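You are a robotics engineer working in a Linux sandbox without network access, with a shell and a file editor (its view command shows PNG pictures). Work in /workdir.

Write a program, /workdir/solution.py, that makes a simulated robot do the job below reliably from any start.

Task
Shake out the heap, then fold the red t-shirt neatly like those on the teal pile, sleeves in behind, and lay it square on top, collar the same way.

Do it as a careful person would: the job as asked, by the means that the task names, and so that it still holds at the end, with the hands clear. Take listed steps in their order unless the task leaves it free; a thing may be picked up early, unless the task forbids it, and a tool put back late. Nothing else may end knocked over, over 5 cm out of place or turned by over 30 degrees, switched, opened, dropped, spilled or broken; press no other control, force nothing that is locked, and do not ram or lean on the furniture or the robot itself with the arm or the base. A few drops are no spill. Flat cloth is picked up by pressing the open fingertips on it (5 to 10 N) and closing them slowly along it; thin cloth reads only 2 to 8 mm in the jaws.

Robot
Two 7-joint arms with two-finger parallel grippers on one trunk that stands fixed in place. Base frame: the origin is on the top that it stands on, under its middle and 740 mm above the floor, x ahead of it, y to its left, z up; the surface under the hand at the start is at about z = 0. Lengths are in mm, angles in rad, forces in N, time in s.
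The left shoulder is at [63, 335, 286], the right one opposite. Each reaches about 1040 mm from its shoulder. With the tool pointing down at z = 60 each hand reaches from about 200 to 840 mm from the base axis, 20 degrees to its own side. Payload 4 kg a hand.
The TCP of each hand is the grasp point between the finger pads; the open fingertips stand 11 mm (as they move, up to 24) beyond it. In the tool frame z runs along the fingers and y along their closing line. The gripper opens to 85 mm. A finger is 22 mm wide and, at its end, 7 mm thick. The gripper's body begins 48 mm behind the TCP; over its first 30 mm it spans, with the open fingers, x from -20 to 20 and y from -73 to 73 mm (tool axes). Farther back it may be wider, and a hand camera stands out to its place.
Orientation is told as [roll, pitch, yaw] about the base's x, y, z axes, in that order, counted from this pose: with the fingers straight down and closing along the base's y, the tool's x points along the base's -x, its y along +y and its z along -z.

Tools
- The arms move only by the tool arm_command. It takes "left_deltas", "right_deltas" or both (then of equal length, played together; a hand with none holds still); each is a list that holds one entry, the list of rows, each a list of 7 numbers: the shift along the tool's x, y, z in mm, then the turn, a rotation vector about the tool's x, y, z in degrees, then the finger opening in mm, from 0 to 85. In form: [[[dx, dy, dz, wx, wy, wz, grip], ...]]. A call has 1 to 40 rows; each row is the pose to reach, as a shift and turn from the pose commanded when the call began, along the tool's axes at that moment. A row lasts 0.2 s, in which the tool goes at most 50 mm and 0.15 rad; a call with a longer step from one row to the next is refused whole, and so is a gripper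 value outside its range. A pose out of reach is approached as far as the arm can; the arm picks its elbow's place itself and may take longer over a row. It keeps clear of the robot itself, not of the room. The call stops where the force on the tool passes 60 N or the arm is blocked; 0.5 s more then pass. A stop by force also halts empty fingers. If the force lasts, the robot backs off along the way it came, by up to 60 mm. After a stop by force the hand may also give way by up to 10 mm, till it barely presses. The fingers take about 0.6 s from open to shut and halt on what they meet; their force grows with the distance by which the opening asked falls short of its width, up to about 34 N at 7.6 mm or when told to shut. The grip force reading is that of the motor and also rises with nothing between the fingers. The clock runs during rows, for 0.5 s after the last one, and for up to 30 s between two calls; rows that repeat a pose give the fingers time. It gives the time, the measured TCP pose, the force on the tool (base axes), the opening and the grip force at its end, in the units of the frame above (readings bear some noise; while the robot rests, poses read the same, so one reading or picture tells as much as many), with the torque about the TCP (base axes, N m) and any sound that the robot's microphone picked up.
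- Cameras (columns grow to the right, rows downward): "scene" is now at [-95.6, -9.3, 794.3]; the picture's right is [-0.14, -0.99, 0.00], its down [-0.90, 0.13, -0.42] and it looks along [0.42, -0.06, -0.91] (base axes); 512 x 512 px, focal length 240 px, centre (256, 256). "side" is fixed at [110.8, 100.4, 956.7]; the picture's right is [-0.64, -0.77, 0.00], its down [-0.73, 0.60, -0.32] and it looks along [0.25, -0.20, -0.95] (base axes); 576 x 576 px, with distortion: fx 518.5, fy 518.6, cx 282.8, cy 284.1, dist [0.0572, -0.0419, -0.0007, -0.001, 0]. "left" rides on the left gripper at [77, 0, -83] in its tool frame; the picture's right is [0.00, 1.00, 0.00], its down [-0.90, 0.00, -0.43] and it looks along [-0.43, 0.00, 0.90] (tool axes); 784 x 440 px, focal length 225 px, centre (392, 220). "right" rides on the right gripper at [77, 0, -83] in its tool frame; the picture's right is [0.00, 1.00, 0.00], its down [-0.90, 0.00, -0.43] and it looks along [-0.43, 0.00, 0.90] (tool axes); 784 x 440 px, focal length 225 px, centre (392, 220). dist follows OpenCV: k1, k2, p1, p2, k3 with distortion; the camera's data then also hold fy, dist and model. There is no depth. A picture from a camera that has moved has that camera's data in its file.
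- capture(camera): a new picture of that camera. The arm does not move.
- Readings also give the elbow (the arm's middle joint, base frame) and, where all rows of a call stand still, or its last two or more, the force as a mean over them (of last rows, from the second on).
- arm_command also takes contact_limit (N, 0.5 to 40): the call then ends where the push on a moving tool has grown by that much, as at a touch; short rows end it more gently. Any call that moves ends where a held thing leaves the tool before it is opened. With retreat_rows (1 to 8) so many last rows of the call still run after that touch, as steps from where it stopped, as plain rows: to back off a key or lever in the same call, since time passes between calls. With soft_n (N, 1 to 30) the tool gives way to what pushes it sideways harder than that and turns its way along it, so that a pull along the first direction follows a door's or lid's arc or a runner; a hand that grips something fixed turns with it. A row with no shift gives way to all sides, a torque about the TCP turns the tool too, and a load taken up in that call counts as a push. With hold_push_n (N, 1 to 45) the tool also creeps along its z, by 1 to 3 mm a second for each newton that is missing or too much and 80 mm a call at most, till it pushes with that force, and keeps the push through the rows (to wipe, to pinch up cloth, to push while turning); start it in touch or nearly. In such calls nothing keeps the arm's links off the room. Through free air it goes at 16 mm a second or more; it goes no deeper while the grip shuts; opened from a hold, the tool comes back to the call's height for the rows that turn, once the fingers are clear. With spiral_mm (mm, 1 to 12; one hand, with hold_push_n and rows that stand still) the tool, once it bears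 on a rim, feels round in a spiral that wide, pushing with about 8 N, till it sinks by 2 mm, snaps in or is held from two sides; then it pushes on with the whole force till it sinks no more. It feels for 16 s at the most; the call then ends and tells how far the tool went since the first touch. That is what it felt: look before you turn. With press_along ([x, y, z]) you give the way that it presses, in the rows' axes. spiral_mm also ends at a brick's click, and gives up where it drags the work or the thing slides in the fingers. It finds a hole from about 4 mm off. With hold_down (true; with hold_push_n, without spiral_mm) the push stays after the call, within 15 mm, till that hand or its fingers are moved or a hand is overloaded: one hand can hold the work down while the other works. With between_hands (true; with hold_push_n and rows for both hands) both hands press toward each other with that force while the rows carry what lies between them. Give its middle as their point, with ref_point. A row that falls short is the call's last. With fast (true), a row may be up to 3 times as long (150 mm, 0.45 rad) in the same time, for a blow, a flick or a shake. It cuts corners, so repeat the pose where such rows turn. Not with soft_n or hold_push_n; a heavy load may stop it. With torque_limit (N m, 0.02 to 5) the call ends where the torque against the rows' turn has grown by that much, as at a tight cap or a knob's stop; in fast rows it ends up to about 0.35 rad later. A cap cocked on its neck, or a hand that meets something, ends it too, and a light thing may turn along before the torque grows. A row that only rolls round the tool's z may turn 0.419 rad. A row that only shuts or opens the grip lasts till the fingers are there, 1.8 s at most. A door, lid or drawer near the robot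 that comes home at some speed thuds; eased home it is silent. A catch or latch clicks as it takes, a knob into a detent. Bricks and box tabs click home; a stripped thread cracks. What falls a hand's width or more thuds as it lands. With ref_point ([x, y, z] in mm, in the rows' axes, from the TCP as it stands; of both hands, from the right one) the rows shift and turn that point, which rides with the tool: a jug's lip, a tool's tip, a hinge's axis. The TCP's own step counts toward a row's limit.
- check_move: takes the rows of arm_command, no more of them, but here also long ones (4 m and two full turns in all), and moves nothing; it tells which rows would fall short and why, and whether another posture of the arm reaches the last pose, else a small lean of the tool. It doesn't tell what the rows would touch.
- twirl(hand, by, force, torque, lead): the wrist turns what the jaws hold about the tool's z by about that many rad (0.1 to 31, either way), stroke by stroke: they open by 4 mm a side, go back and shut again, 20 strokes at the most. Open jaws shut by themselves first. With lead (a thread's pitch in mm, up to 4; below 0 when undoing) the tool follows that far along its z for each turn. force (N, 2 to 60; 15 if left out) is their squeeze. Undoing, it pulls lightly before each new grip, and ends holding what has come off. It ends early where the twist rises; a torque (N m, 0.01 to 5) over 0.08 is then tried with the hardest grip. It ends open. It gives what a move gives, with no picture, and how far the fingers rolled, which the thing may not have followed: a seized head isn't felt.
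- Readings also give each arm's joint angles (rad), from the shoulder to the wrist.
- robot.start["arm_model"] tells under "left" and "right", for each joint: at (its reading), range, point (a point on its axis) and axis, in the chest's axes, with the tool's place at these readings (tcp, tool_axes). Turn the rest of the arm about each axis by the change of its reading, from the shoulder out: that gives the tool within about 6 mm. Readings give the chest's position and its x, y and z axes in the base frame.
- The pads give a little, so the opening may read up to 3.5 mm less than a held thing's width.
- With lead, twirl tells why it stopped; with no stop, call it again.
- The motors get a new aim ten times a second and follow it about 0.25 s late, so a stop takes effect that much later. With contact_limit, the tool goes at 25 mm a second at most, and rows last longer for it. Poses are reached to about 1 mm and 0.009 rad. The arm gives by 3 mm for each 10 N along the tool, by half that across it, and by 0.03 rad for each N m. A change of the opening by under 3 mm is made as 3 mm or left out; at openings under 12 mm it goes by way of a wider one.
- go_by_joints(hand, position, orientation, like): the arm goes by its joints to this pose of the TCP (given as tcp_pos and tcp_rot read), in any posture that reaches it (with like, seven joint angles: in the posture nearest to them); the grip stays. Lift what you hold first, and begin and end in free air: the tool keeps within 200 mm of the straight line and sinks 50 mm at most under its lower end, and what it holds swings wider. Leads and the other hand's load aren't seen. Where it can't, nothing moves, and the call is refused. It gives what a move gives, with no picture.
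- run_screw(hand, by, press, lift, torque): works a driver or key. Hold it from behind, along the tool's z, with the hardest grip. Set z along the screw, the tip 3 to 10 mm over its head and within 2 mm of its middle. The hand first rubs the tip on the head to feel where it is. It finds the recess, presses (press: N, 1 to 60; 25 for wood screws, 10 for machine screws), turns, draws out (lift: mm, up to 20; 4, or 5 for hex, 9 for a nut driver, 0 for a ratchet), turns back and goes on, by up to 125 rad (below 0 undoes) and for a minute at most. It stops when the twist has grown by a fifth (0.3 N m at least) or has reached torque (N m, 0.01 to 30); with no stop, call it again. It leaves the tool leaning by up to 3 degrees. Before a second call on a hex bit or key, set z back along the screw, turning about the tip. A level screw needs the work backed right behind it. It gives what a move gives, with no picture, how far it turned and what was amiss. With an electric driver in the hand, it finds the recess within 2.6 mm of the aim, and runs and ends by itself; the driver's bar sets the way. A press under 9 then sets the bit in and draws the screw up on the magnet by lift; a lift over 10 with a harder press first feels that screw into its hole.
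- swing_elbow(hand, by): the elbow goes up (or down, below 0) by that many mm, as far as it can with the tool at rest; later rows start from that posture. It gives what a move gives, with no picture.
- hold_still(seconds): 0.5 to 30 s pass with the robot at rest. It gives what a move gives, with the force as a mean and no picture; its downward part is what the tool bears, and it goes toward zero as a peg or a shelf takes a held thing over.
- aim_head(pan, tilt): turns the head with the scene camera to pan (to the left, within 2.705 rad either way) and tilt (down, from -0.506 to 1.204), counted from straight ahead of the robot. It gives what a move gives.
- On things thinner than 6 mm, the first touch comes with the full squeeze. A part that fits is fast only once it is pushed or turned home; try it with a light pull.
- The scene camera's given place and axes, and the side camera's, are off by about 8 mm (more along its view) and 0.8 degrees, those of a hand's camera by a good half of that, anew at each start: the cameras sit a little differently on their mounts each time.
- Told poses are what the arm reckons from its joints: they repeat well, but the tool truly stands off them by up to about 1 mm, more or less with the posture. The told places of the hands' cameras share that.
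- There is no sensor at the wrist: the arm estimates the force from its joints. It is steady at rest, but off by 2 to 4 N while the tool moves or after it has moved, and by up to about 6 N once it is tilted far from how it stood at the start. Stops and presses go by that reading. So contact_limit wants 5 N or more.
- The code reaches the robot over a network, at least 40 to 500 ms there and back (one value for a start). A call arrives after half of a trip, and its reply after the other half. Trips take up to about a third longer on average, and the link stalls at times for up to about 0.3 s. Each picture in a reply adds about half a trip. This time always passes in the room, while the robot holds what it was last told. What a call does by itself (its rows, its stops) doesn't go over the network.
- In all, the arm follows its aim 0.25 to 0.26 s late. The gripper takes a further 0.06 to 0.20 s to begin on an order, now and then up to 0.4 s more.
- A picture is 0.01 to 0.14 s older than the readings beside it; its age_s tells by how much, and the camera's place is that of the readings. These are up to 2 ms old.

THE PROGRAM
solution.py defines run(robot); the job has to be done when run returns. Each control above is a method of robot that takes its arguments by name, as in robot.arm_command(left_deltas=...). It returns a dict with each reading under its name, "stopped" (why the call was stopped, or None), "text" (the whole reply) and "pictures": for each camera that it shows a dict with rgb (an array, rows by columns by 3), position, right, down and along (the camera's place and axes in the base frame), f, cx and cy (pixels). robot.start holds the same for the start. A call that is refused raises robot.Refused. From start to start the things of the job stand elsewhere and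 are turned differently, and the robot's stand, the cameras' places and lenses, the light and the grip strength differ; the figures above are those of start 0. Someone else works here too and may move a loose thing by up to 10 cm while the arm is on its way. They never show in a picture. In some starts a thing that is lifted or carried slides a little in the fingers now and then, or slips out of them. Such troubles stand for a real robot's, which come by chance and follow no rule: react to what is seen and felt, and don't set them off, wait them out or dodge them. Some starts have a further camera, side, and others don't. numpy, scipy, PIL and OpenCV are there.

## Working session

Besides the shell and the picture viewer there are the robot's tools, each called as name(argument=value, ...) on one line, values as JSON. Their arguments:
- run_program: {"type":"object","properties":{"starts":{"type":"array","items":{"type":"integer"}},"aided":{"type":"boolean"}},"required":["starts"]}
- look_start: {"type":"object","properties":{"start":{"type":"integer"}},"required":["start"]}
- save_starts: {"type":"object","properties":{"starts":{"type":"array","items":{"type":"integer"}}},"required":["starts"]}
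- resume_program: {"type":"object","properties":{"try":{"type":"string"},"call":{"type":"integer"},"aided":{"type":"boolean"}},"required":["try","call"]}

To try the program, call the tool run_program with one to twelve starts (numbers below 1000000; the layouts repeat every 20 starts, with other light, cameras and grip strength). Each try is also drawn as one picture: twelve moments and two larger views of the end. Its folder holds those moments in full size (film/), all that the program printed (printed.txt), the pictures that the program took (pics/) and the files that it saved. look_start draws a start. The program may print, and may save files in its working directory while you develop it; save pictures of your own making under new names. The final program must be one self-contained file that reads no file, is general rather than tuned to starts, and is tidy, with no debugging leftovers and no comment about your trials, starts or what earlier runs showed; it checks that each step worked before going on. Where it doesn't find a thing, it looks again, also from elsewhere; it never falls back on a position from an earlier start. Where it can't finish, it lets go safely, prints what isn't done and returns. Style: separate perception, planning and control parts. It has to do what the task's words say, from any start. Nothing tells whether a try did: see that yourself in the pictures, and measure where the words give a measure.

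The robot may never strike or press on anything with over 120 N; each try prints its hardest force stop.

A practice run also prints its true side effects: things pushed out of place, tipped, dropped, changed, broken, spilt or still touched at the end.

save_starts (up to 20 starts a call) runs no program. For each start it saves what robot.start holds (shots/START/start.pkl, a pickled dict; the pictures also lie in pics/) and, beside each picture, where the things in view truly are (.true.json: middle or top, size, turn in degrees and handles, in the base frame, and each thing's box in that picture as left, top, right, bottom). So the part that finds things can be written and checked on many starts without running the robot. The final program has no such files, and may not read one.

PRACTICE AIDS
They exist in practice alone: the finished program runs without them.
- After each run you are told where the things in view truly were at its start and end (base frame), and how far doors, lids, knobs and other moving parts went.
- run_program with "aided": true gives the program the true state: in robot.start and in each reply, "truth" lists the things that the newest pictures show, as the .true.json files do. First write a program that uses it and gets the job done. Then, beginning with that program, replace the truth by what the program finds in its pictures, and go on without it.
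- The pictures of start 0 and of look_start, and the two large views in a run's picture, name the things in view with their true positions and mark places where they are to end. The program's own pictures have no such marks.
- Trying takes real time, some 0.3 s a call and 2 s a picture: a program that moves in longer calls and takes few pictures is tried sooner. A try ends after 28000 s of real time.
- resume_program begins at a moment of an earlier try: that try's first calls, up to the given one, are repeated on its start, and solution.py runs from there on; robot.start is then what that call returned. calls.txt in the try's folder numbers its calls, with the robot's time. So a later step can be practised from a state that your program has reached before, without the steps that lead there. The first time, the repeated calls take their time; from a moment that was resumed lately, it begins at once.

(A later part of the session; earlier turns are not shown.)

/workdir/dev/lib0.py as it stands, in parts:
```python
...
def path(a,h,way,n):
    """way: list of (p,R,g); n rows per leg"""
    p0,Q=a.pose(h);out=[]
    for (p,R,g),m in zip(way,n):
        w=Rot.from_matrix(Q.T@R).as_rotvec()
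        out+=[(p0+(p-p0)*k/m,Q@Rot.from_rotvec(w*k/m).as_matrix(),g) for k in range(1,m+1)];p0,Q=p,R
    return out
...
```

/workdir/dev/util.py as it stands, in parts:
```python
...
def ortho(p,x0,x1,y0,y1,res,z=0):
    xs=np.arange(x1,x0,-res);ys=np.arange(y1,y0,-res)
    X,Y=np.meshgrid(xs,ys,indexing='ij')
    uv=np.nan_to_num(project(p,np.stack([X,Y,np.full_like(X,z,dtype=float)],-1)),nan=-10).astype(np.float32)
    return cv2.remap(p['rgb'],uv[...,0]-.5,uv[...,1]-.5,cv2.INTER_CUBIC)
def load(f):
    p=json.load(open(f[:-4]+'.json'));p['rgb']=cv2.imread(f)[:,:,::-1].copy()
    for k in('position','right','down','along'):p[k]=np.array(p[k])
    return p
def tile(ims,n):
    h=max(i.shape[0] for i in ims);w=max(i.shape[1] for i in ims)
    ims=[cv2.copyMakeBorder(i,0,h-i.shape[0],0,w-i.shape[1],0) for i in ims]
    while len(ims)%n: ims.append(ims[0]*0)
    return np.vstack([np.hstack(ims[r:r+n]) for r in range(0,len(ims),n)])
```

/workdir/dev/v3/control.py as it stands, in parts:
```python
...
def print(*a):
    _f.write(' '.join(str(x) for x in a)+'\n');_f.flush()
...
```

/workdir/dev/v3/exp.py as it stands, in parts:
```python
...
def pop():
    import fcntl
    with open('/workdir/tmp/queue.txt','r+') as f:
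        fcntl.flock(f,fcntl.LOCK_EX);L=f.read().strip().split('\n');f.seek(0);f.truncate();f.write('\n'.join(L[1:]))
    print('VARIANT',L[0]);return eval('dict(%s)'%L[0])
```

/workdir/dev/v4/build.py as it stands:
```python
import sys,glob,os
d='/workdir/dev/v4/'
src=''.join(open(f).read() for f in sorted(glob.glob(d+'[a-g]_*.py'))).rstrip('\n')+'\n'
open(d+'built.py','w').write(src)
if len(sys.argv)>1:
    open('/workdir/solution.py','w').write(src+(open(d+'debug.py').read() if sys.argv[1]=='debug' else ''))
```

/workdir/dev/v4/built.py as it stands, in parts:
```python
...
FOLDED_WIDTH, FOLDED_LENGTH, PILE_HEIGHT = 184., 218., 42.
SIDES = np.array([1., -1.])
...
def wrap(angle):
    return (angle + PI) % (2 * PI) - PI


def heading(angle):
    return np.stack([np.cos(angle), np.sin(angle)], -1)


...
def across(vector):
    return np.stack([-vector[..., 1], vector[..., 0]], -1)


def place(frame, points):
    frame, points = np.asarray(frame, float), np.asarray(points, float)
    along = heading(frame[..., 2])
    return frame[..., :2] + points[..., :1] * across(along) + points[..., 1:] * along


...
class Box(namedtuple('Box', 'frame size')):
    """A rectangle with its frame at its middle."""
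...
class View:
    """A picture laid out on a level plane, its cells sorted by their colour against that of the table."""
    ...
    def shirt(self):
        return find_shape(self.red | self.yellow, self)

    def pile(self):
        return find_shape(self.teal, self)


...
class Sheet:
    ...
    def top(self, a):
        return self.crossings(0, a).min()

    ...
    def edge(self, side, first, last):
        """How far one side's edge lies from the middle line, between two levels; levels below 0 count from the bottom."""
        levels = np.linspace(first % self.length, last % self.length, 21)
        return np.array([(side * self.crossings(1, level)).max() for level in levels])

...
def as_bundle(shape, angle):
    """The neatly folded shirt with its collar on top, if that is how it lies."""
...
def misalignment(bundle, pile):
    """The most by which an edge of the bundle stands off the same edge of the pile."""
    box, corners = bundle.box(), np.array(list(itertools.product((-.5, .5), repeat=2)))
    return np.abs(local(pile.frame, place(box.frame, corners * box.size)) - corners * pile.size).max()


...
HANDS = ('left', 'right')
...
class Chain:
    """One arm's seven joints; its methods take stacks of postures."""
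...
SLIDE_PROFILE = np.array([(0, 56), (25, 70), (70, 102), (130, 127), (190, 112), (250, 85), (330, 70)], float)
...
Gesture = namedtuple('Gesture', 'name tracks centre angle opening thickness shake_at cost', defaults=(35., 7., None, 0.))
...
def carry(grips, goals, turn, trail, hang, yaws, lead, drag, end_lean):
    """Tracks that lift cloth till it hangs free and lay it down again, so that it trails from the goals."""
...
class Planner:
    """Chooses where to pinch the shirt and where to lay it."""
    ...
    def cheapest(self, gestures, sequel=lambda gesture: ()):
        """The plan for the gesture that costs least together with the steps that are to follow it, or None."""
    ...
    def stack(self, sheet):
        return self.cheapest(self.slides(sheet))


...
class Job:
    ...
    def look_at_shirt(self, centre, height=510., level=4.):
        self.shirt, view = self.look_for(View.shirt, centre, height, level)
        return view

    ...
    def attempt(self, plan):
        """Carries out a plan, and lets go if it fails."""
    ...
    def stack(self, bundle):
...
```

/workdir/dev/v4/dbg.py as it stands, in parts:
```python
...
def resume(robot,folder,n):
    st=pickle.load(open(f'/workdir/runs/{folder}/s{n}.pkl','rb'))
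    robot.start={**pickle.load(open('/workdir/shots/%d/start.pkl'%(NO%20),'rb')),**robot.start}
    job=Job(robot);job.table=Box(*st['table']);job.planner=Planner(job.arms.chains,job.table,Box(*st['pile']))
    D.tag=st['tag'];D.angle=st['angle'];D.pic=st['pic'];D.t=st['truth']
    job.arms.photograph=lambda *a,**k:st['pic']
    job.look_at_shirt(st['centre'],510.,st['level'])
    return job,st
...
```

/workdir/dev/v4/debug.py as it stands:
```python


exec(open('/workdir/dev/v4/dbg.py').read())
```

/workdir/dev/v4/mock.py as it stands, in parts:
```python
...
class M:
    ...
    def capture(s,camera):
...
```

View /workdir/tmp/o.jpg

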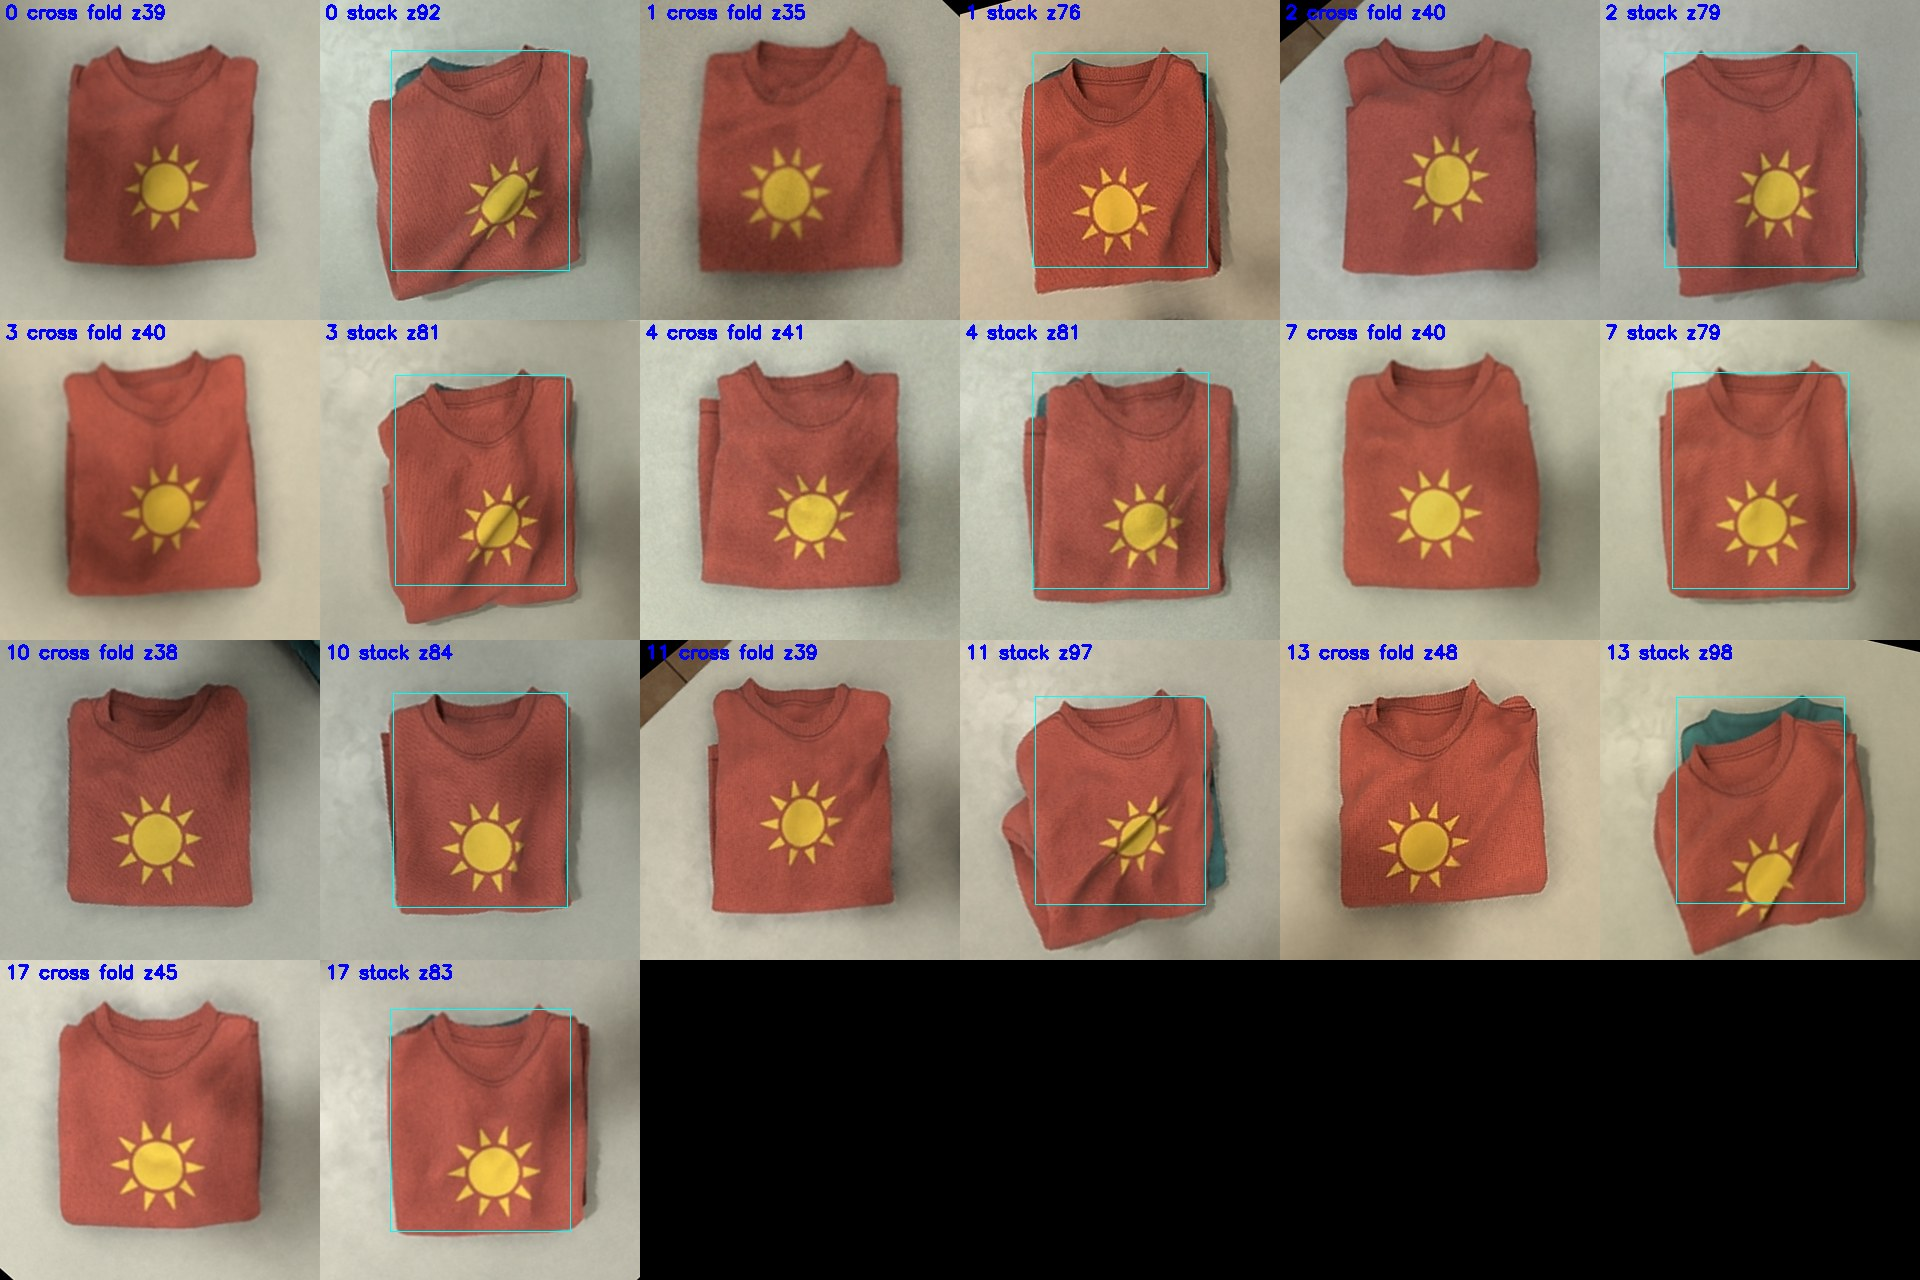

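```bash
cd /workdir; ls -d runs/01[4-9]* runs/02[01]*; for d in runs/01[4-9]* runs/02[01]*; do grep VARIANT $d/log.txt; done; sed -n 1,80p runs/021_start0/solution.py; cat runs/023_start0/calls.txt | tail -22 | cut -c1-150
```

```text
runs/014_start0
runs/015_start0
runs/016_start0
runs/017_start0
runs/018_start0
runs/019_start0
runs/020_start0
runs/021_start0
VARIANT k='S',op=45,ins=10,kw=dict(end_lean=.1)
VARIANT k='Sh',op=45,ins=10,peek=4
VARIANT k='Cs',op=45,ins=10,peek=4
VARIANT k='S',op=45,ins=10,kw=dict(end_lean=.1)
VARIANT k='Sh',op=45,ins=10,peek=4
VARIANT k='Cs',op=45,ins=10,peek=4
VARIANT k='S',op=45,ins=10,ov=-3,peek=9
VARIANT k='S',op=40,ins=10,ov=-3,peek=9,kw=dict(lift=90,profile=((250,110),(195,150),(145,172),(95,145),(45,92),(15,64),(0,56)))
import sys; sys.path.insert(0,'/workdir/dev/v3')
from exp import *
from exp import print
from piles import PILES
def run(robot):
    try: main(robot)
    except Exception: print(traceback.format_exc())
def box(S,th):
    r=cv2.minAreaRect(S.points.astype(np.float32));t=th+wrap((np.radians(r[2])-th)*4)/4
    q=local((0,0,t),S.points);lo,hi=np.percentile(q,[.5,99.5],axis=0)
    return np.r_[place((0,0,t),((lo[0]+hi[0])/2,lo[1])),t],hi-lo+2
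def main(robot):
    x=X(robot);n=start_no();P=pop();print(P)
    px_,py_,yaw=PILES[n];pc=v(px_,py_);pa=np.radians(yaw+90);pu=heading(pa);g=np.r_[pc+pu*114,pa+PI]
    x.look('H',(393,-154),z=260,h=15)
    h,(W,L)=box(x.S,1.17);print(h,W,L);th=h[2];dv=heading(th);av=across(dv);o=(229-L)/2;gav=across(-pu)
    k=P['k'];op=P.get('op',45);ins=P.get('ins',10);kw=P.get('kw',{})
    if k=='S':
        G=v((W/2-ins,62),(W/2-ins,L-28));T=slide(place(h,G),place(g,G+[P.get('ov',3),o]),av,gav,[th]*2,**kw)
    elif k=='F':
        G=v((60,L-ins),(-60,L-ins));T=slide(place(h,G),place(g,G+[0,o+P.get('ov',3)]),dv,-pu,[th+PI/2]*2,**kw)
    elif k=='Sh':
        G=v((W/2-ins,62),(W/2-ins,L-28))
        T=carry(place(h,G),place(g,G+[3,o]),wrap(g[2]-th),-gav,170,[th]*2,base=42,drag=10,lead=av*.3,end_z=18,end_lean=.5)
    elif k=='Cs':
        G=v((W/2-ins,62),(ins-W/2,62))
        T=carry(place(h,G),place(g,G+[0,o]),wrap(g[2]-th),-pu,165,[th]*2,base=42,drag=10,lead=-dv*.3,end_z=20,end_lean=.3)
    pl=x.plan(T);print(pl.margin,pl.cost)
    x.do(pl,k,opening=op,height=P.get('hh',14),wide=42,push=P.get('push',7),peek=P.get('peek',7))
    x.look(k,pc,z=280,h=55,hand='left');print(box(x.S,g[2]),g)
104 309.7 s arm_command
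105 309.8 s capture
106 312.5 s go_by_joints
107 315.4 s go_by_joints
108 316.8 s arm_command
109 316.9 s capture
110 323.7 s go_by_joints
111 328.2 s go_by_joints
112 329.6 s arm_command
113 330.6 s arm_command
114 333.5 s arm_command
115 334.7 s arm_command
116 340.7 s arm_command
117 342.7 s arm_command
118 343.9 s arm_command
119 351.4 s go_by_joints
120 354.5 s go_by_joints
121 356.3 s arm_command
122 356.4 s capture
123 357.5 s arm_command
124 359.3 s arm_command
125 360.1 s arm_command
```

```bash
cd /workdir; python3 - <<'E'
import sys;sys.path.insert(0,'/workdir/dev')
from util import *
ims=[]
for r in range(14,22):
    d=f'runs/0{r}_start0';fs=sorted(glob.glob(d+'/s*.png'))
    im=cv2.imread(fs[-1])[100:500,100:500].copy();cv2.putText(im,str(r),(5,20),0,.7,(255,0,0),2);ims.append(im)
    fs=sorted(glob.glob(d+'/pics/*scene.png'))
    if fs: ims.append(cv2.resize(cv2.imread(fs[-1])[100:400,0:300],(400,400)))
    else: ims.append(im*0)
cv2.imwrite('tmp/o.jpg',tile(ims,4))
E
sed -n '/GESTURE stack/,$p' runs/023_start0/log.txt | cut -c1-220 | head -30
```

```text
GESTURE stack #109 rl cost 20 motion 16 grips [[278.0, 19.0], [395.0, 50.0]] to [342. 458.] 13
  #110 go_/go_by_joints cpu 0.4 real 7 clk 323.7  l [288, 434, 283] F[-2, -1, 0] w84.9 r [274, 18, 144] F[1, 0, -1] w85.2
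  #111 go_/go_by_joints cpu 0.0 real 5 clk 328.2  l [395, 50, 144] F[0, -2, 0] w84.9 r [274, 18, 144] F[1, 0, -1] w85.2
  #112 arm/pinch cpu 0.0 real 7 clk 329.6  l [394, 50, 38] F[-1, -1, 0] w44.7 r [274, 18, 38] F[1, 0, -1] w45.3
  #113 arm/pinch cpu 0.0 real 10 clk 330.6  l [395, 50, 33] F[0, 0, 3] w44.7 r [275, 19, 32] F[0, -1, 0] w45.6
  #114 arm/pinch cpu 0.0 real 47 clk 333.5  l [395, 49, 32] F[0, -2, 7] w3.6 r [276, 19, 32] F[0, -2, 8] w4.8
  #115 arm/pinch cpu 0.0 real 22 clk 334.7  l [394, 50, 36] F[-1, 0, 2] w3.3 r [276, 18, 35] F[0, -1, -1] w4.8
  #116 arm/perform cpu 0.0 real 99 clk 340.7  l [401, 554, 80] F[-2, -2, 2] w3.3 r [282, 505, 73] F[-2, -2, -3] w4.5
  #117 arm/perform cpu 0.0 real 18 clk 342.7  l [400, 557, 120] F[-2, -1, 1] w41.1 r [281, 509, 114] F[-4, -2, -3] w41.1
  #118 arm/perform cpu 0.0 real 1 clk 343.9  l [400, 558, 180] F[-2, -1, 1] w41.1 r [280, 509, 174] F[-2, -1, -2] w41.1
   REFUSED go_by_joints it found no way there; nothing moved
  #120 go_/go_by_joints cpu 0.0 real 8 clk 351.4  l [400, 558, 179] F[-2, -1, 1] w41.1 r [470, -470, 234] F[0, 0, -2] w41.1
  #121 go_/go_by_joints cpu 0.0 real 4 clk 354.5  l [288, 434, 343] F[-1, 0, -2] w41.1 r [470, -470, 234] F[0, 0, -2] w41.1
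  #122 arm/photograph cpu 0.0 real 2 clk 356.3  l [288, 434, 344] F[0, -1, -1] w85.2 r [470, -470, 234] F[0, 0, -2] w41.1
  #123 capture cpu 0.0
LOOK s9 #123 stack c [353. 460.] area 0.29 em 0.45 cut 0 collar 16 hem 0 open 0.3 z 92.0
   truth {"own_corners": [[338.0, 372.0, 52.0], [333.0, 399.0, 51.0], [305.0, 425.0, 49.0], [357.0, 371.0, 54.0]], "neck": [253.0, 434.0, 43.0], "corners": [[414.0, 577.0, 48.0], [219.0, 534.0, 51.0], [316.0, 337.0, 46.0
TROUBLE the shirt did not stay neat and square
  #124 arm/<lambda> cpu 0.2 real 1 clk 357.5  l [288, 434, 344] F[0, -1, -1] w85.2 r [470, -470, 234] F[0, 0, -2] w41.1
  #125 arm/<lambda> cpu 0.0 real 2 clk 359.3  l [288, 434, 344] F[0, -1, -1] w39.6 r [470, -470, 234] F[0, 0, -2] w41.1
  #126 arm/<lambda> cpu 0.0 real 1 clk 360.1  l [288, 434, 344] F[0, -1, -1] w39.6 r [470, -470, 234] F[0, 0, -2] w41.1
ENDTraceback (most recent call last):
  File "<stdin>", line 6, in <module>
IndexError: list index out of range
```

View /workdir/tmp/o.jpg

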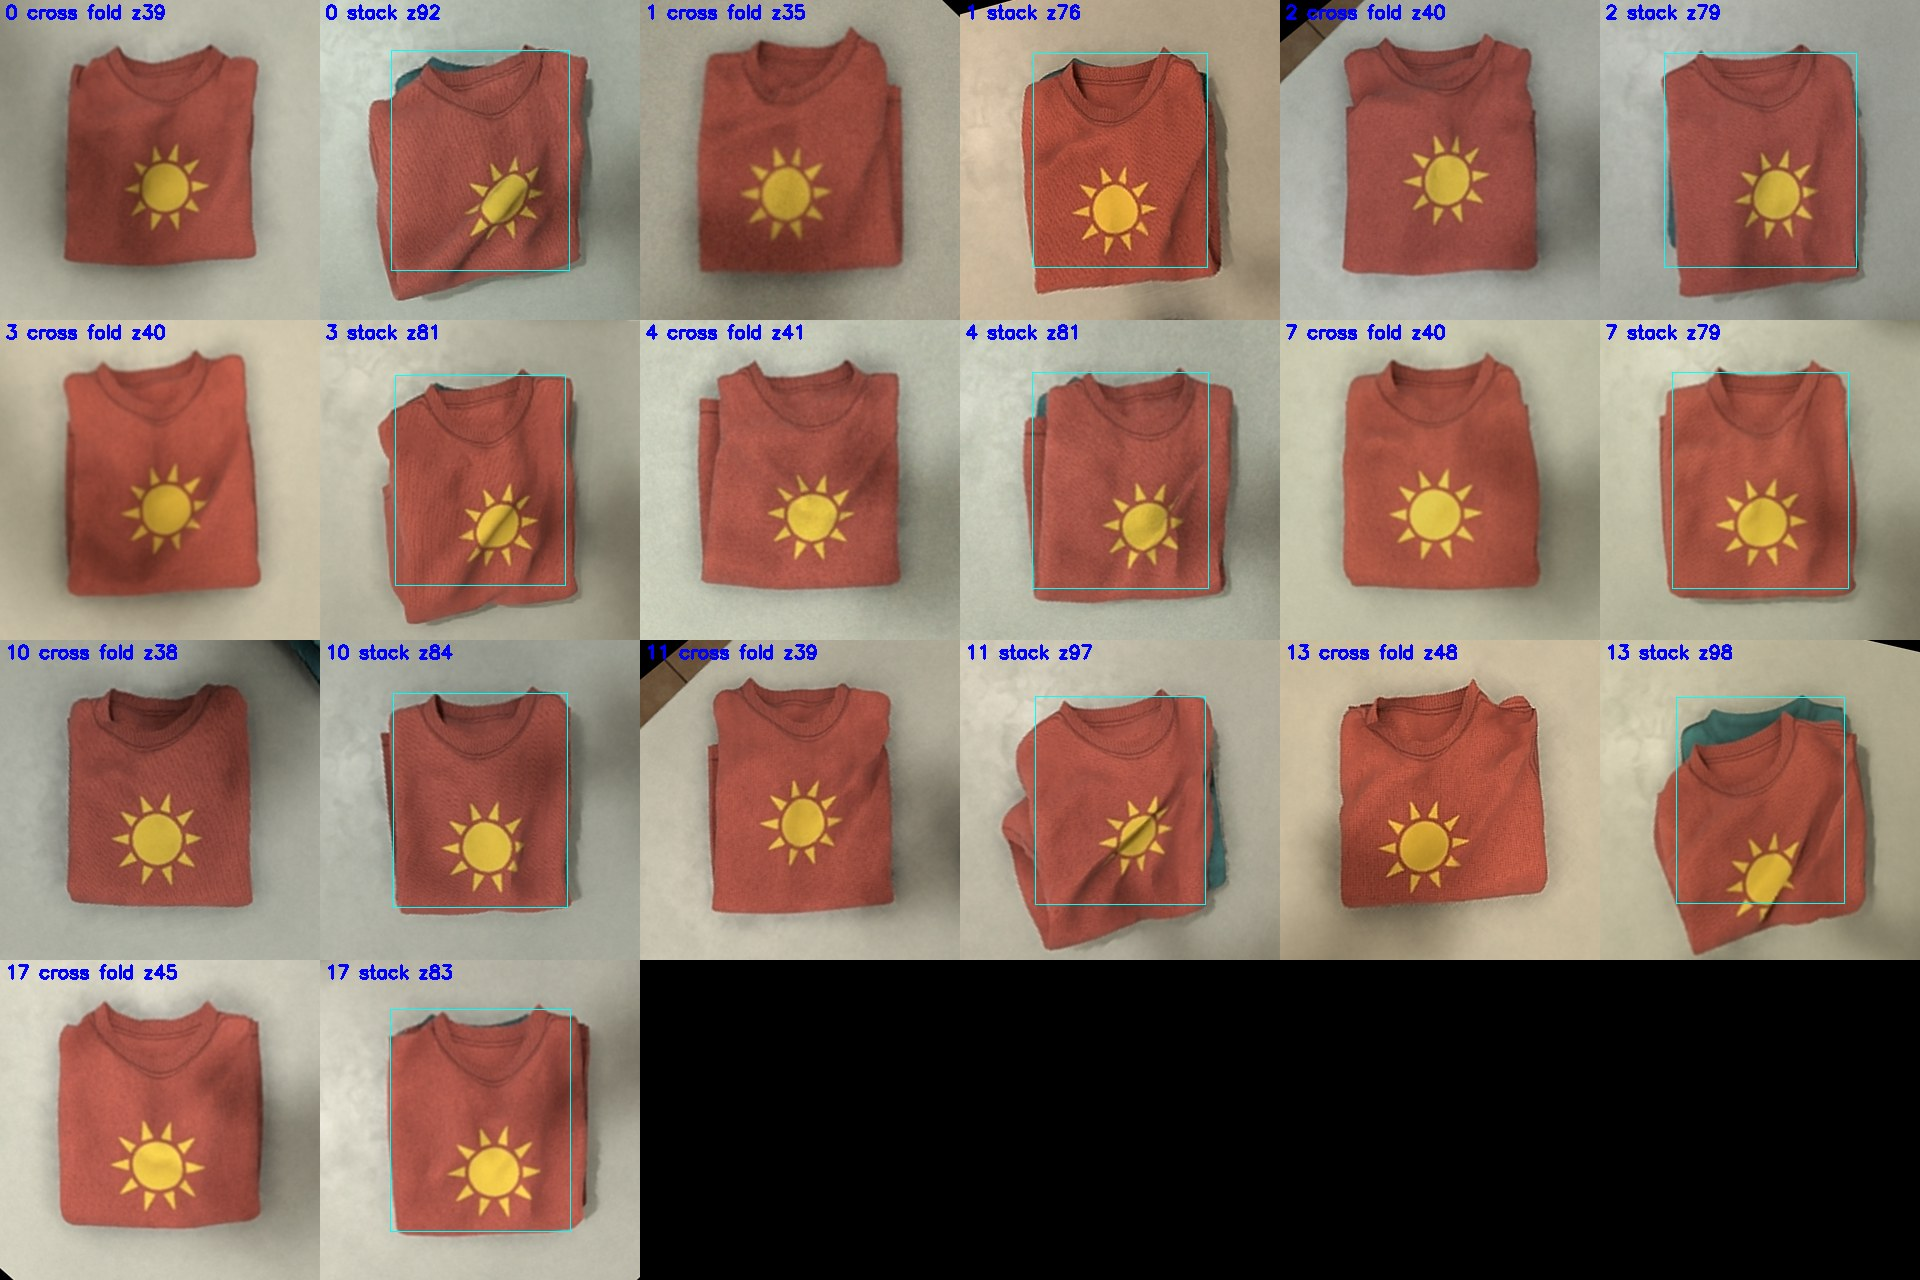

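```bash
cd /workdir; rm tmp/o.jpg; python3 - <<'E'
import sys;sys.path.insert(0,'/workdir/dev')
from util import *
ims=[]
for r in range(17,22):
    d=f'runs/0{r}_start0';fs=sorted(glob.glob(d+'/s*.png'))
    im=cv2.imread(fs[-1])[100:500,100:500].copy();cv2.putText(im,str(r),(5,20),0,.7,(255,0,0),2);ims.append(im)
    fs=sorted(glob.glob(d+'/pics/*scene.png'))
    if fs: ims.append(cv2.resize(cv2.imread(fs[-1])[60:400,0:340],(400,400)))
    else: ims.append(im*0)
cv2.imwrite('tmp/o.jpg',tile(ims,4))
E
```

```text
(no output)
```

View /workdir/tmp/o.jpg

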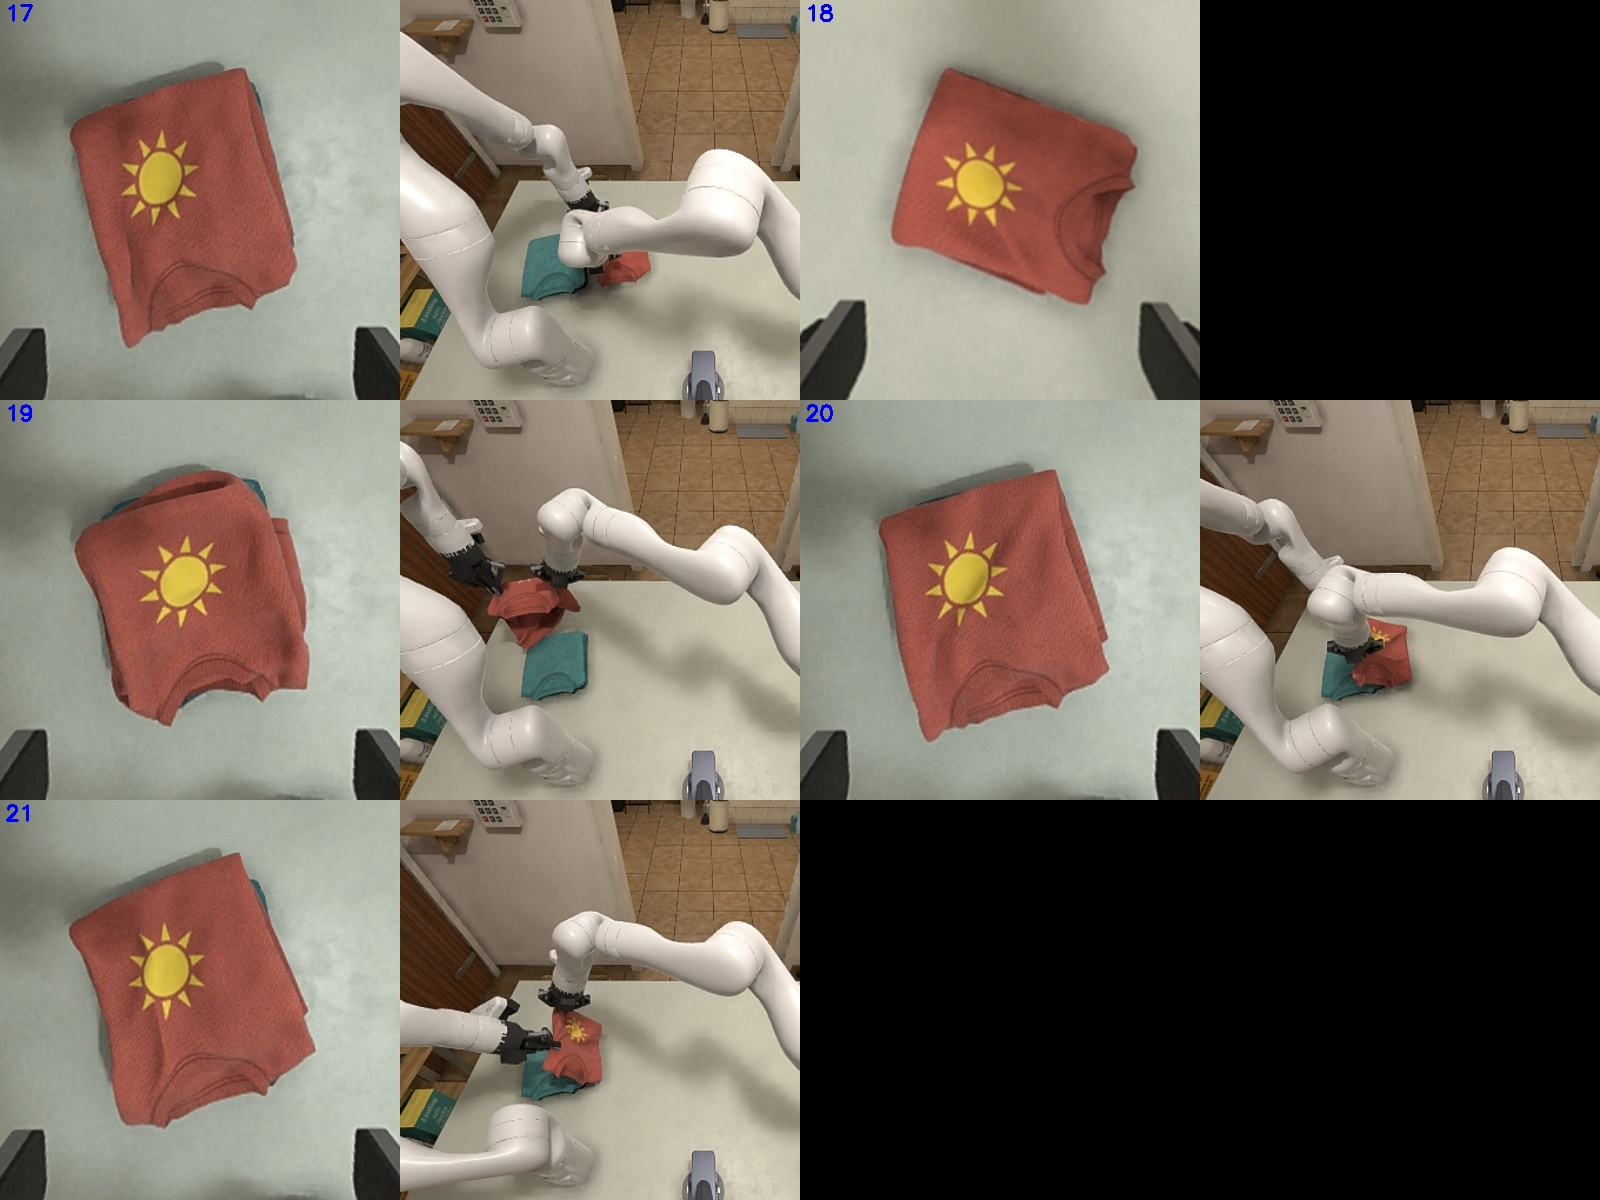

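```bash
cd /workdir/dev/v4; cat > off.py <<'E'
import sys,pickle,glob,re,time
sys.path[:0]=['/workdir/dev/v4','/workdir/dev']
from built import *
np.set_printoptions(suppress=True,linewidth=220,precision=2)
def state(run,n,k):
    fs=sorted(glob.glob(f'/workdir/runs/{run}_start{n}/s*.pkl'),key=lambda s:int(re.search(r's(\d+).pkl',s)[1]))
    if isinstance(k,str): st=[s for s in (pickle.load(open(f,'rb')) for f in fs) if s['tag']==k][-1]
    else: st=pickle.load(open(fs[k-1 if k>0 else k],'rb'))
    start=pickle.load(open(f'/workdir/shots/{int(n)%20}/start.pkl','rb'));table=Box(*st['table'])
    pl=Planner({h:Chain(h,start) for h in HANDS},table,Box(*st['pile'])) if st['pile'] else None
    return st,View(st['pic'],st['level'],table).shirt(),pl
E
python3 - <<'E'
from off import *
for n in (0,13,10):
    st,sh,pl=state('023',n,'cross fold');p=pl.stack(as_bundle(sh,st['angle']));print(n,p.cost,pl.pile)
    P=p.motion.paths;a,b=P.values();print(list(P));print(np.c_[a[:,:3].round(),a[:,3:],b[:,:3].round(),b[:,3:]])
E
```

```text
0 19.54702824946749 Box(frame=array([341.72, 457.97,   0.23]), size=array([180.23, 221.32]))
['right', 'left']
[[278.    19.   120.     3.37   0.14   0.03 395.    50.   120.     0.23   0.     0.  ]
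 [278.    19.     0.     3.37   0.14   0.03 395.    50.     0.     0.23   0.     0.  ]
 [278.    19.    42.     3.37   0.16  -0.06 395.    50.    42.     0.23   0.02  -0.1 ]
 [292.    63.    70.     3.21   0.14  -0.06 412.    75.    70.     0.07   0.01  -0.1 ]
 [309.    94.    70.     3.06   0.13  -0.06 430.    88.    70.    -0.08  -0.01  -0.1 ]
 [329.   125.    70.     2.9    0.11  -0.06 447.    99.    70.    -0.24  -0.02  -0.1 ]
 [344.   184.    71.     2.9    0.11  -0.06 462.   158.    71.    -0.24  -0.02  -0.1 ]
 [358.   243.    73.     2.9    0.11  -0.05 476.   217.    73.    -0.24  -0.02  -0.1 ]
 [348.   265.    80.     3.14   0.13  -0.05 469.   267.    80.    -0.01  -0.    -0.1 ]
 [340.   282.    87.     3.37   0.11   0.08 457.   314.    87.     0.23   0.02  -0.1 ]
 [328.   336.   112.     3.37   0.13   0.18 445.   367.   112.     0.23   0.02  -0.1 ]
 [314.   394.   127.     3.37   0.17   0.33 431.   425.   127.     0.23   0.02  -0.1 ]
 [300.   453.   102.     3.37   0.2    0.48 417.   484.   102.     0.23   0.02  -0.1 ]
 [290.   497.    70.     3.37   0.09   0.51 407.   528.    70.     0.23   0.02  -0.1 ]
 [284.   521.    56.     3.37   0.13   0.7  401.   552.    56.     0.23   0.02  -0.1 ]
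 [283.   525.    96.     3.37   0.13   0.7  400.   556.    96.     0.23   0.02  -0.1 ]
 [283.   525.   156.     3.37   0.13   0.7  400.   556.   156.     0.23   0.02  -0.1 ]]
13 29.930927703319337 Box(frame=array([ 290.63, -423.29,    2.99]), size=array([169.41, 207.59]))
['right', 'left']
[[ 560.     18.    120.      0.32   -0.14    0.02  448.    -20.    120.     -2.83    0.14    0.01]
 [ 560.     18.      0.      0.32   -0.14    0.02  448.    -20.      0.     -2.83    0.14    0.01]
 [ 560.     18.     42.      0.32   -0.23    0.38  448.    -20.     42.     -2.83   -0.03    0.1 ]
 [ 544.     -7.     56.      0.16   -0.21    0.39  429.    -28.     56.     -2.98   -0.02    0.1 ]
 [ 529.    -32.     70.      0.01   -0.11    0.27  411.    -35.     70.     -3.13   -0.      0.1 ]
 [ 509.    -49.     70.     -0.14   -0.09    0.27  393.    -34.     70.     -3.28    0.01    0.1 ]
 [ 489.    -66.     70.     -0.29   -0.02    0.18  376.    -33.     70.     -3.44    0.03    0.1 ]
 [ 467.    -78.     70.     -0.45   -0.01    0.17  362.    -29.     70.     -3.59    0.12    0.15]
 [ 445.    -91.     70.     -0.61    0.      0.17  348.    -25.     70.     -3.75    0.21    0.21]
 [ 400.   -157.     71.     -0.61    0.01    0.17  302.    -90.     71.     -3.75    0.14    0.13]
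 [ 354.   -223.     73.     -0.61    0.02    0.18  256.   -156.     73.     -3.75    0.06    0.08]
 [ 355.   -248.     80.     -0.38    0.01    0.19  245.   -205.     80.     -3.52    0.04    0.09]
 [ 355.   -268.     87.     -0.15   -0.01    0.2   238.   -251.     87.     -3.29    0.04    0.  ]
 [ 347.   -322.    112.     -0.15    0.01    0.2   230.   -306.    112.     -3.29   -0.03   -0.12]
 [ 338.   -381.    127.     -0.15    0.03    0.2   221.   -365.    127.     -3.29   -0.11   -0.24]
 [ 329.   -441.    102.     -0.15    0.05    0.19  211.   -424.    102.     -3.29   -0.24   -0.41]
 [ 322.   -485.     70.     -0.15    0.02    0.1   205.   -469.     70.     -3.29   -0.1    -0.38]
 [ 318.   -510.     56.     -0.15    0.02    0.1   201.   -493.     56.     -3.29   -0.08   -0.53]
 [ 317.   -514.     96.     -0.15    0.02    0.1   200.   -497.     96.     -3.29   -0.23   -0.55]
 [ 317.   -514.    156.     -0.15    0.02    0.1   200.   -497.    156.     -3.29   -0.23   -0.55]]
10 9.071061687760814 Box(frame=array([350.43, 335.11,  -0.35]), size=array([173.83, 214.92]))
['left', 'right']
[[358.   123.   120.     2.09   0.02  -0.14 421.    18.   120.    -1.05   0.     0.  ]
 [358.   123.     0.     2.09   0.02  -0.14 421.    18.     0.    -1.05   0.     0.  ]
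 [358.   123.    42.     2.09  -0.14  -0.13 421.    18.    42.    -1.05  -0.09  -0.05]
 [352.   186.    77.     2.23  -0.12  -0.15 429.    91.    77.    -0.91  -0.08  -0.06]
 [345.   248.   112.     2.38  -0.1   -0.17 436.   165.   112.    -0.76  -0.01   0.01]
 [341.   302.   127.     2.51  -0.06  -0.08 442.   231.   127.    -0.63   0.05   0.09]
 [338.   355.   102.     2.64  -0.05  -0.09 447.   298.   102.    -0.5    0.11   0.17]
 [336.   394.    70.     2.73  -0.04  -0.09 450.   348.    70.    -0.41   0.18   0.3 ]
 [335.   416.    56.     2.79  -0.03  -0.09 451.   376.    56.    -0.35   0.18   0.3 ]
 [336.   420.    96.     2.79  -0.03  -0.09 453.   380.    96.    -0.35   0.25   0.43]
 [336.   420.   156.     2.79  -0.03  -0.09 453.   380.   156.    -0.35   0.25   0.43]]
```

```bash
cd /workdir/dev/v4; cat > opts.py <<'E'
def pop():
    import fcntl
    with open('/workdir/tmp/queue.txt','r+') as f:
        fcntl.flock(f,fcntl.LOCK_EX);L=f.read().strip().split('\n');f.seek(0);f.truncate();f.write('\n'.join(L[1:]))
    log('VARIANT',L[0]);return eval('dict(%s)'%L[0])
def hang(pl,sheet,lead=.3,clear=20,drag=10,end_lean=.3,inset=10,levels=(66,28),over=7):
    for side in SIDES:
        points=np.array([(side*(sheet.edge(side,level-12,level+12).max()-inset),level) for level in (levels[0],sheet.length-levels[1])])
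        grips=place(sheet.frame,points);goals=place(pl.pile.frame,points-[side*over,sheet.length/2])
        out=side*across(heading(sheet.angle));trail=-side*across(heading(pl.pile.frame[2]))
        T=carry(grips,goals,wrap(pl.pile.frame[2]-sheet.angle),trail,165+clear-20,[sheet.angle]*2,-out*lead,drag,end_lean)
        T[:,3:,2]+=PILE_HEIGHT
        yield Gesture('stack',T,pl.pile.frame[:2],pl.pile.frame[2],45.,14.)
def main(robot):
    global SLIDE_PROFILE
    P=pop();job,st=resume(robot,P.get('run','023_start0'),P.get('s',8));pl=job.planner;b=as_bundle(job.shirt,st['angle'])
    if 'profile' in P: SLIDE_PROFILE=np.array(P['profile'],float)
    plan=pl.cheapest(hang(pl,b,**P['hang'])) if 'hang' in P else pl.stack(b)
    log(np.hstack(list(plan.motion.paths.values())).round(2))
    if P.get('peek'):
        follow=job.arms.follow
        def f(paths,*a,**k):
            n=len(next(iter(paths.values())))
            if n<4: return follow(paths,*a,**k)
            cuts=[0]+[c for c in P['peek'] if c<n]+[n]
            for i,j in zip(cuts,cuts[1:]):
                follow({h:p[i:j] for h,p in paths.items()});robot.capture(camera='side');log('   PEEK',j,json.dumps({k:D.t.get(k) for k in('own_corners','neck','corners')}),D.top['centre'],D.top['yaw'])
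        job.arms.follow=f
    job.attempt(plan)
    job.look_at_shirt(pl.pile.frame[:2],440.,57.);b=as_bundle(job.shirt,pl.pile.frame[2]);b and misalignment(b,pl.pile)
E
python3 build.py debug; echo "peek=[2,4,6,8,9,10,11,12]" > /workdir/tmp/queue.txt
```

```text
(no output)
```

resume_program(try="023_start0", call=108, aided=true)

```text
start 0: the program ran to its end; ended at 362 s after 31 calls; force stops 0; side effects: none; picture: runs/024_start0/film.png
truly, at the start (base frame, mm): small red t-shirt middle [196.0, -40.0, 33.0], its own corners (two of the hem, then the upper outer ends) [[121.0, -44.0, 2.0], [182.0, -39.0, 2.0], [236.0, -142.0, 1.0], [141.0, 30.0, 1.0]], the middle of its top edge [279.0, -53.0, 9.0], 19% lying open
truly, at the end (base frame, mm): small red t-shirt middle [348.0, 456.0, 54.0], its own corners (two of the hem, then the upper outer ends) [[295.0, 391.0, 51.0], [255.0, 484.0, 50.0], [305.0, 430.0, 58.0], [316.0, 387.0, 52.0]], the middle of its top edge [242.0, 444.0, 43.0], 30% lying open; folded teal t-shirt middle [341.0, 460.0, 31.0], turned 103.0 degrees; folded teal t-shirt middle [343.0, 449.0, 10.0], turned 101.0 degrees
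```

```bash
cd /workdir; rm -f tmp/o.jpg; cat > dev/v4/peek.py <<'E'
import sys;sys.path.insert(0,'/workdir/dev')
from util import *
ims=[]
for d in sys.argv[1:]:
    d=glob.glob(f'/workdir/runs/{d}_start*')[0]
    for f in sorted(glob.glob(d+'/pics/*side.png')):
        if '/000_' in f: continue
        ims.append(ortho(load(f),120,620,-130,640,1.5,40)[:,:,::-1])
    ims.append(cv2.resize(cv2.imread(sorted(glob.glob(d+'/s*.png'))[-1])[130:470,130:470],(334,334)))
cv2.imwrite('/workdir/tmp/o.jpg',tile(ims,3))
E
python3 dev/v4/peek.py 024; grep -E 'PEEK|CHECK|MISAL|CRASH|TROUBLE' runs/024_start0/log.txt | cut -c1-260
```

```text
CHECK as_bundle 11111 L 215 w 181 181 181 over 4 em [ 10.5 140.5] sq 0.00 bot [ -6.  -6.  -1.  -7. -12. -12.]
   PEEK 2 {"own_corners": [[275.0, -27.0, 9.0], [256.0, 50.0, 33.0], [306.0, -10.0, 26.0], [293.0, -34.0, 11.0]], "neck": [236.0, 12.0, 15.0], "corners": [[436.0, 81.0, 79.0], [241.0, 90.0, 78.0], [253.0, -78.0, 20.0], [450.0, -69.0, 10.0]]} [342.0, 458.0, 31.
   PEEK 4 {"own_corners": [[288.0, 39.0, 9.0], [291.0, 121.0, 34.0], [321.0, 50.0, 25.0], [303.0, 28.0, 11.0]], "neck": [261.0, 89.0, 17.0], "corners": [[288.0, 165.0, 79.0], [253.0, -4.0, 19.0], [445.0, -48.0, 10.0], [472.0, 98.0, 78.0]]} [342.0, 458.0, 31.0]
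   PEEK 6 {"own_corners": [[319.0, 163.0, 9.0], [321.0, 243.0, 36.0], [351.0, 176.0, 24.0], [335.0, 151.0, 11.0]], "neck": [292.0, 212.0, 15.0], "corners": [[318.0, 283.0, 85.0], [283.0, 120.0, 19.0], [478.0, 75.0, 20.0], [502.0, 215.0, 82.0]]} [342.0, 458.0, 
   PEEK 8 {"own_corners": [[335.0, 206.0, 9.0], [306.0, 272.0, 49.0], [358.0, 230.0, 25.0], [353.0, 201.0, 11.0]], "neck": [290.0, 239.0, 20.0], "corners": [[480.0, 323.0, 96.0], [285.0, 299.0, 102.0], [318.0, 153.0, 19.0], [514.0, 186.0, 19.0]]} [342.0, 458.0
   PEEK 9 {"own_corners": [[327.0, 276.0, 9.0], [295.0, 327.0, 71.0], [347.0, 296.0, 31.0], [346.0, 272.0, 11.0]], "neck": [281.0, 301.0, 37.0], "corners": [[460.0, 381.0, 117.0], [272.0, 351.0, 125.0], [313.0, 221.0, 17.0], [507.0, 263.0, 17.0]]} [342.0, 458.
   PEEK 10 {"own_corners": [[317.0, 329.0, 11.0], [282.0, 382.0, 87.0], [334.0, 346.0, 44.0], [338.0, 326.0, 12.0]], "neck": [270.0, 355.0, 53.0], "corners": [[446.0, 441.0, 130.0], [258.0, 407.0, 140.0], [306.0, 275.0, 15.0], [497.0, 325.0, 21.0]]} [342.0, 45
   PEEK 11 {"own_corners": [[310.0, 345.0, 33.0], [272.0, 433.0, 68.0], [324.0, 371.0, 61.0], [330.0, 345.0, 27.0]], "neck": [262.0, 391.0, 44.0], "corners": [[440.0, 494.0, 111.0], [243.0, 465.0, 111.0], [292.0, 302.0, 16.0], [484.0, 346.0, 32.0]]} [342.0, 45
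   PEEK 12 {"own_corners": [[297.0, 376.0, 51.0], [258.0, 471.0, 49.0], [308.0, 411.0, 59.0], [318.0, 372.0, 52.0]], "neck": [243.0, 422.0, 43.0], "corners": [[429.0, 539.0, 78.0], [227.0, 496.0, 75.0], [280.0, 325.0, 44.0], [475.0, 372.0, 50.0]]} [341.0, 460.
   PEEK 13 {"own_corners": [[295.0, 391.0, 51.0], [255.0, 490.0, 48.0], [305.0, 434.0, 58.0], [316.0, 388.0, 52.0]], "neck": [241.0, 447.0, 44.0], "corners": [[423.0, 564.0, 64.0], [217.0, 513.0, 59.0], [276.0, 344.0, 56.0], [474.0, 398.0, 62.0]]} [341.0, 460.
CHECK as_bundle 11111 L 224 w 203 197 197 over 7 em [ 13.5 146.6] sq 0.00 bot [ -41.  -39.    6.   -4.  -53. -180.]
MISALIGN 14 Box(frame=array([338.4, 458. ,   0.3]), size=array([200.8, 223.9])) Box(frame=array([341.7, 458. ,   0.2]), size=array([180.2, 221.3]))
```

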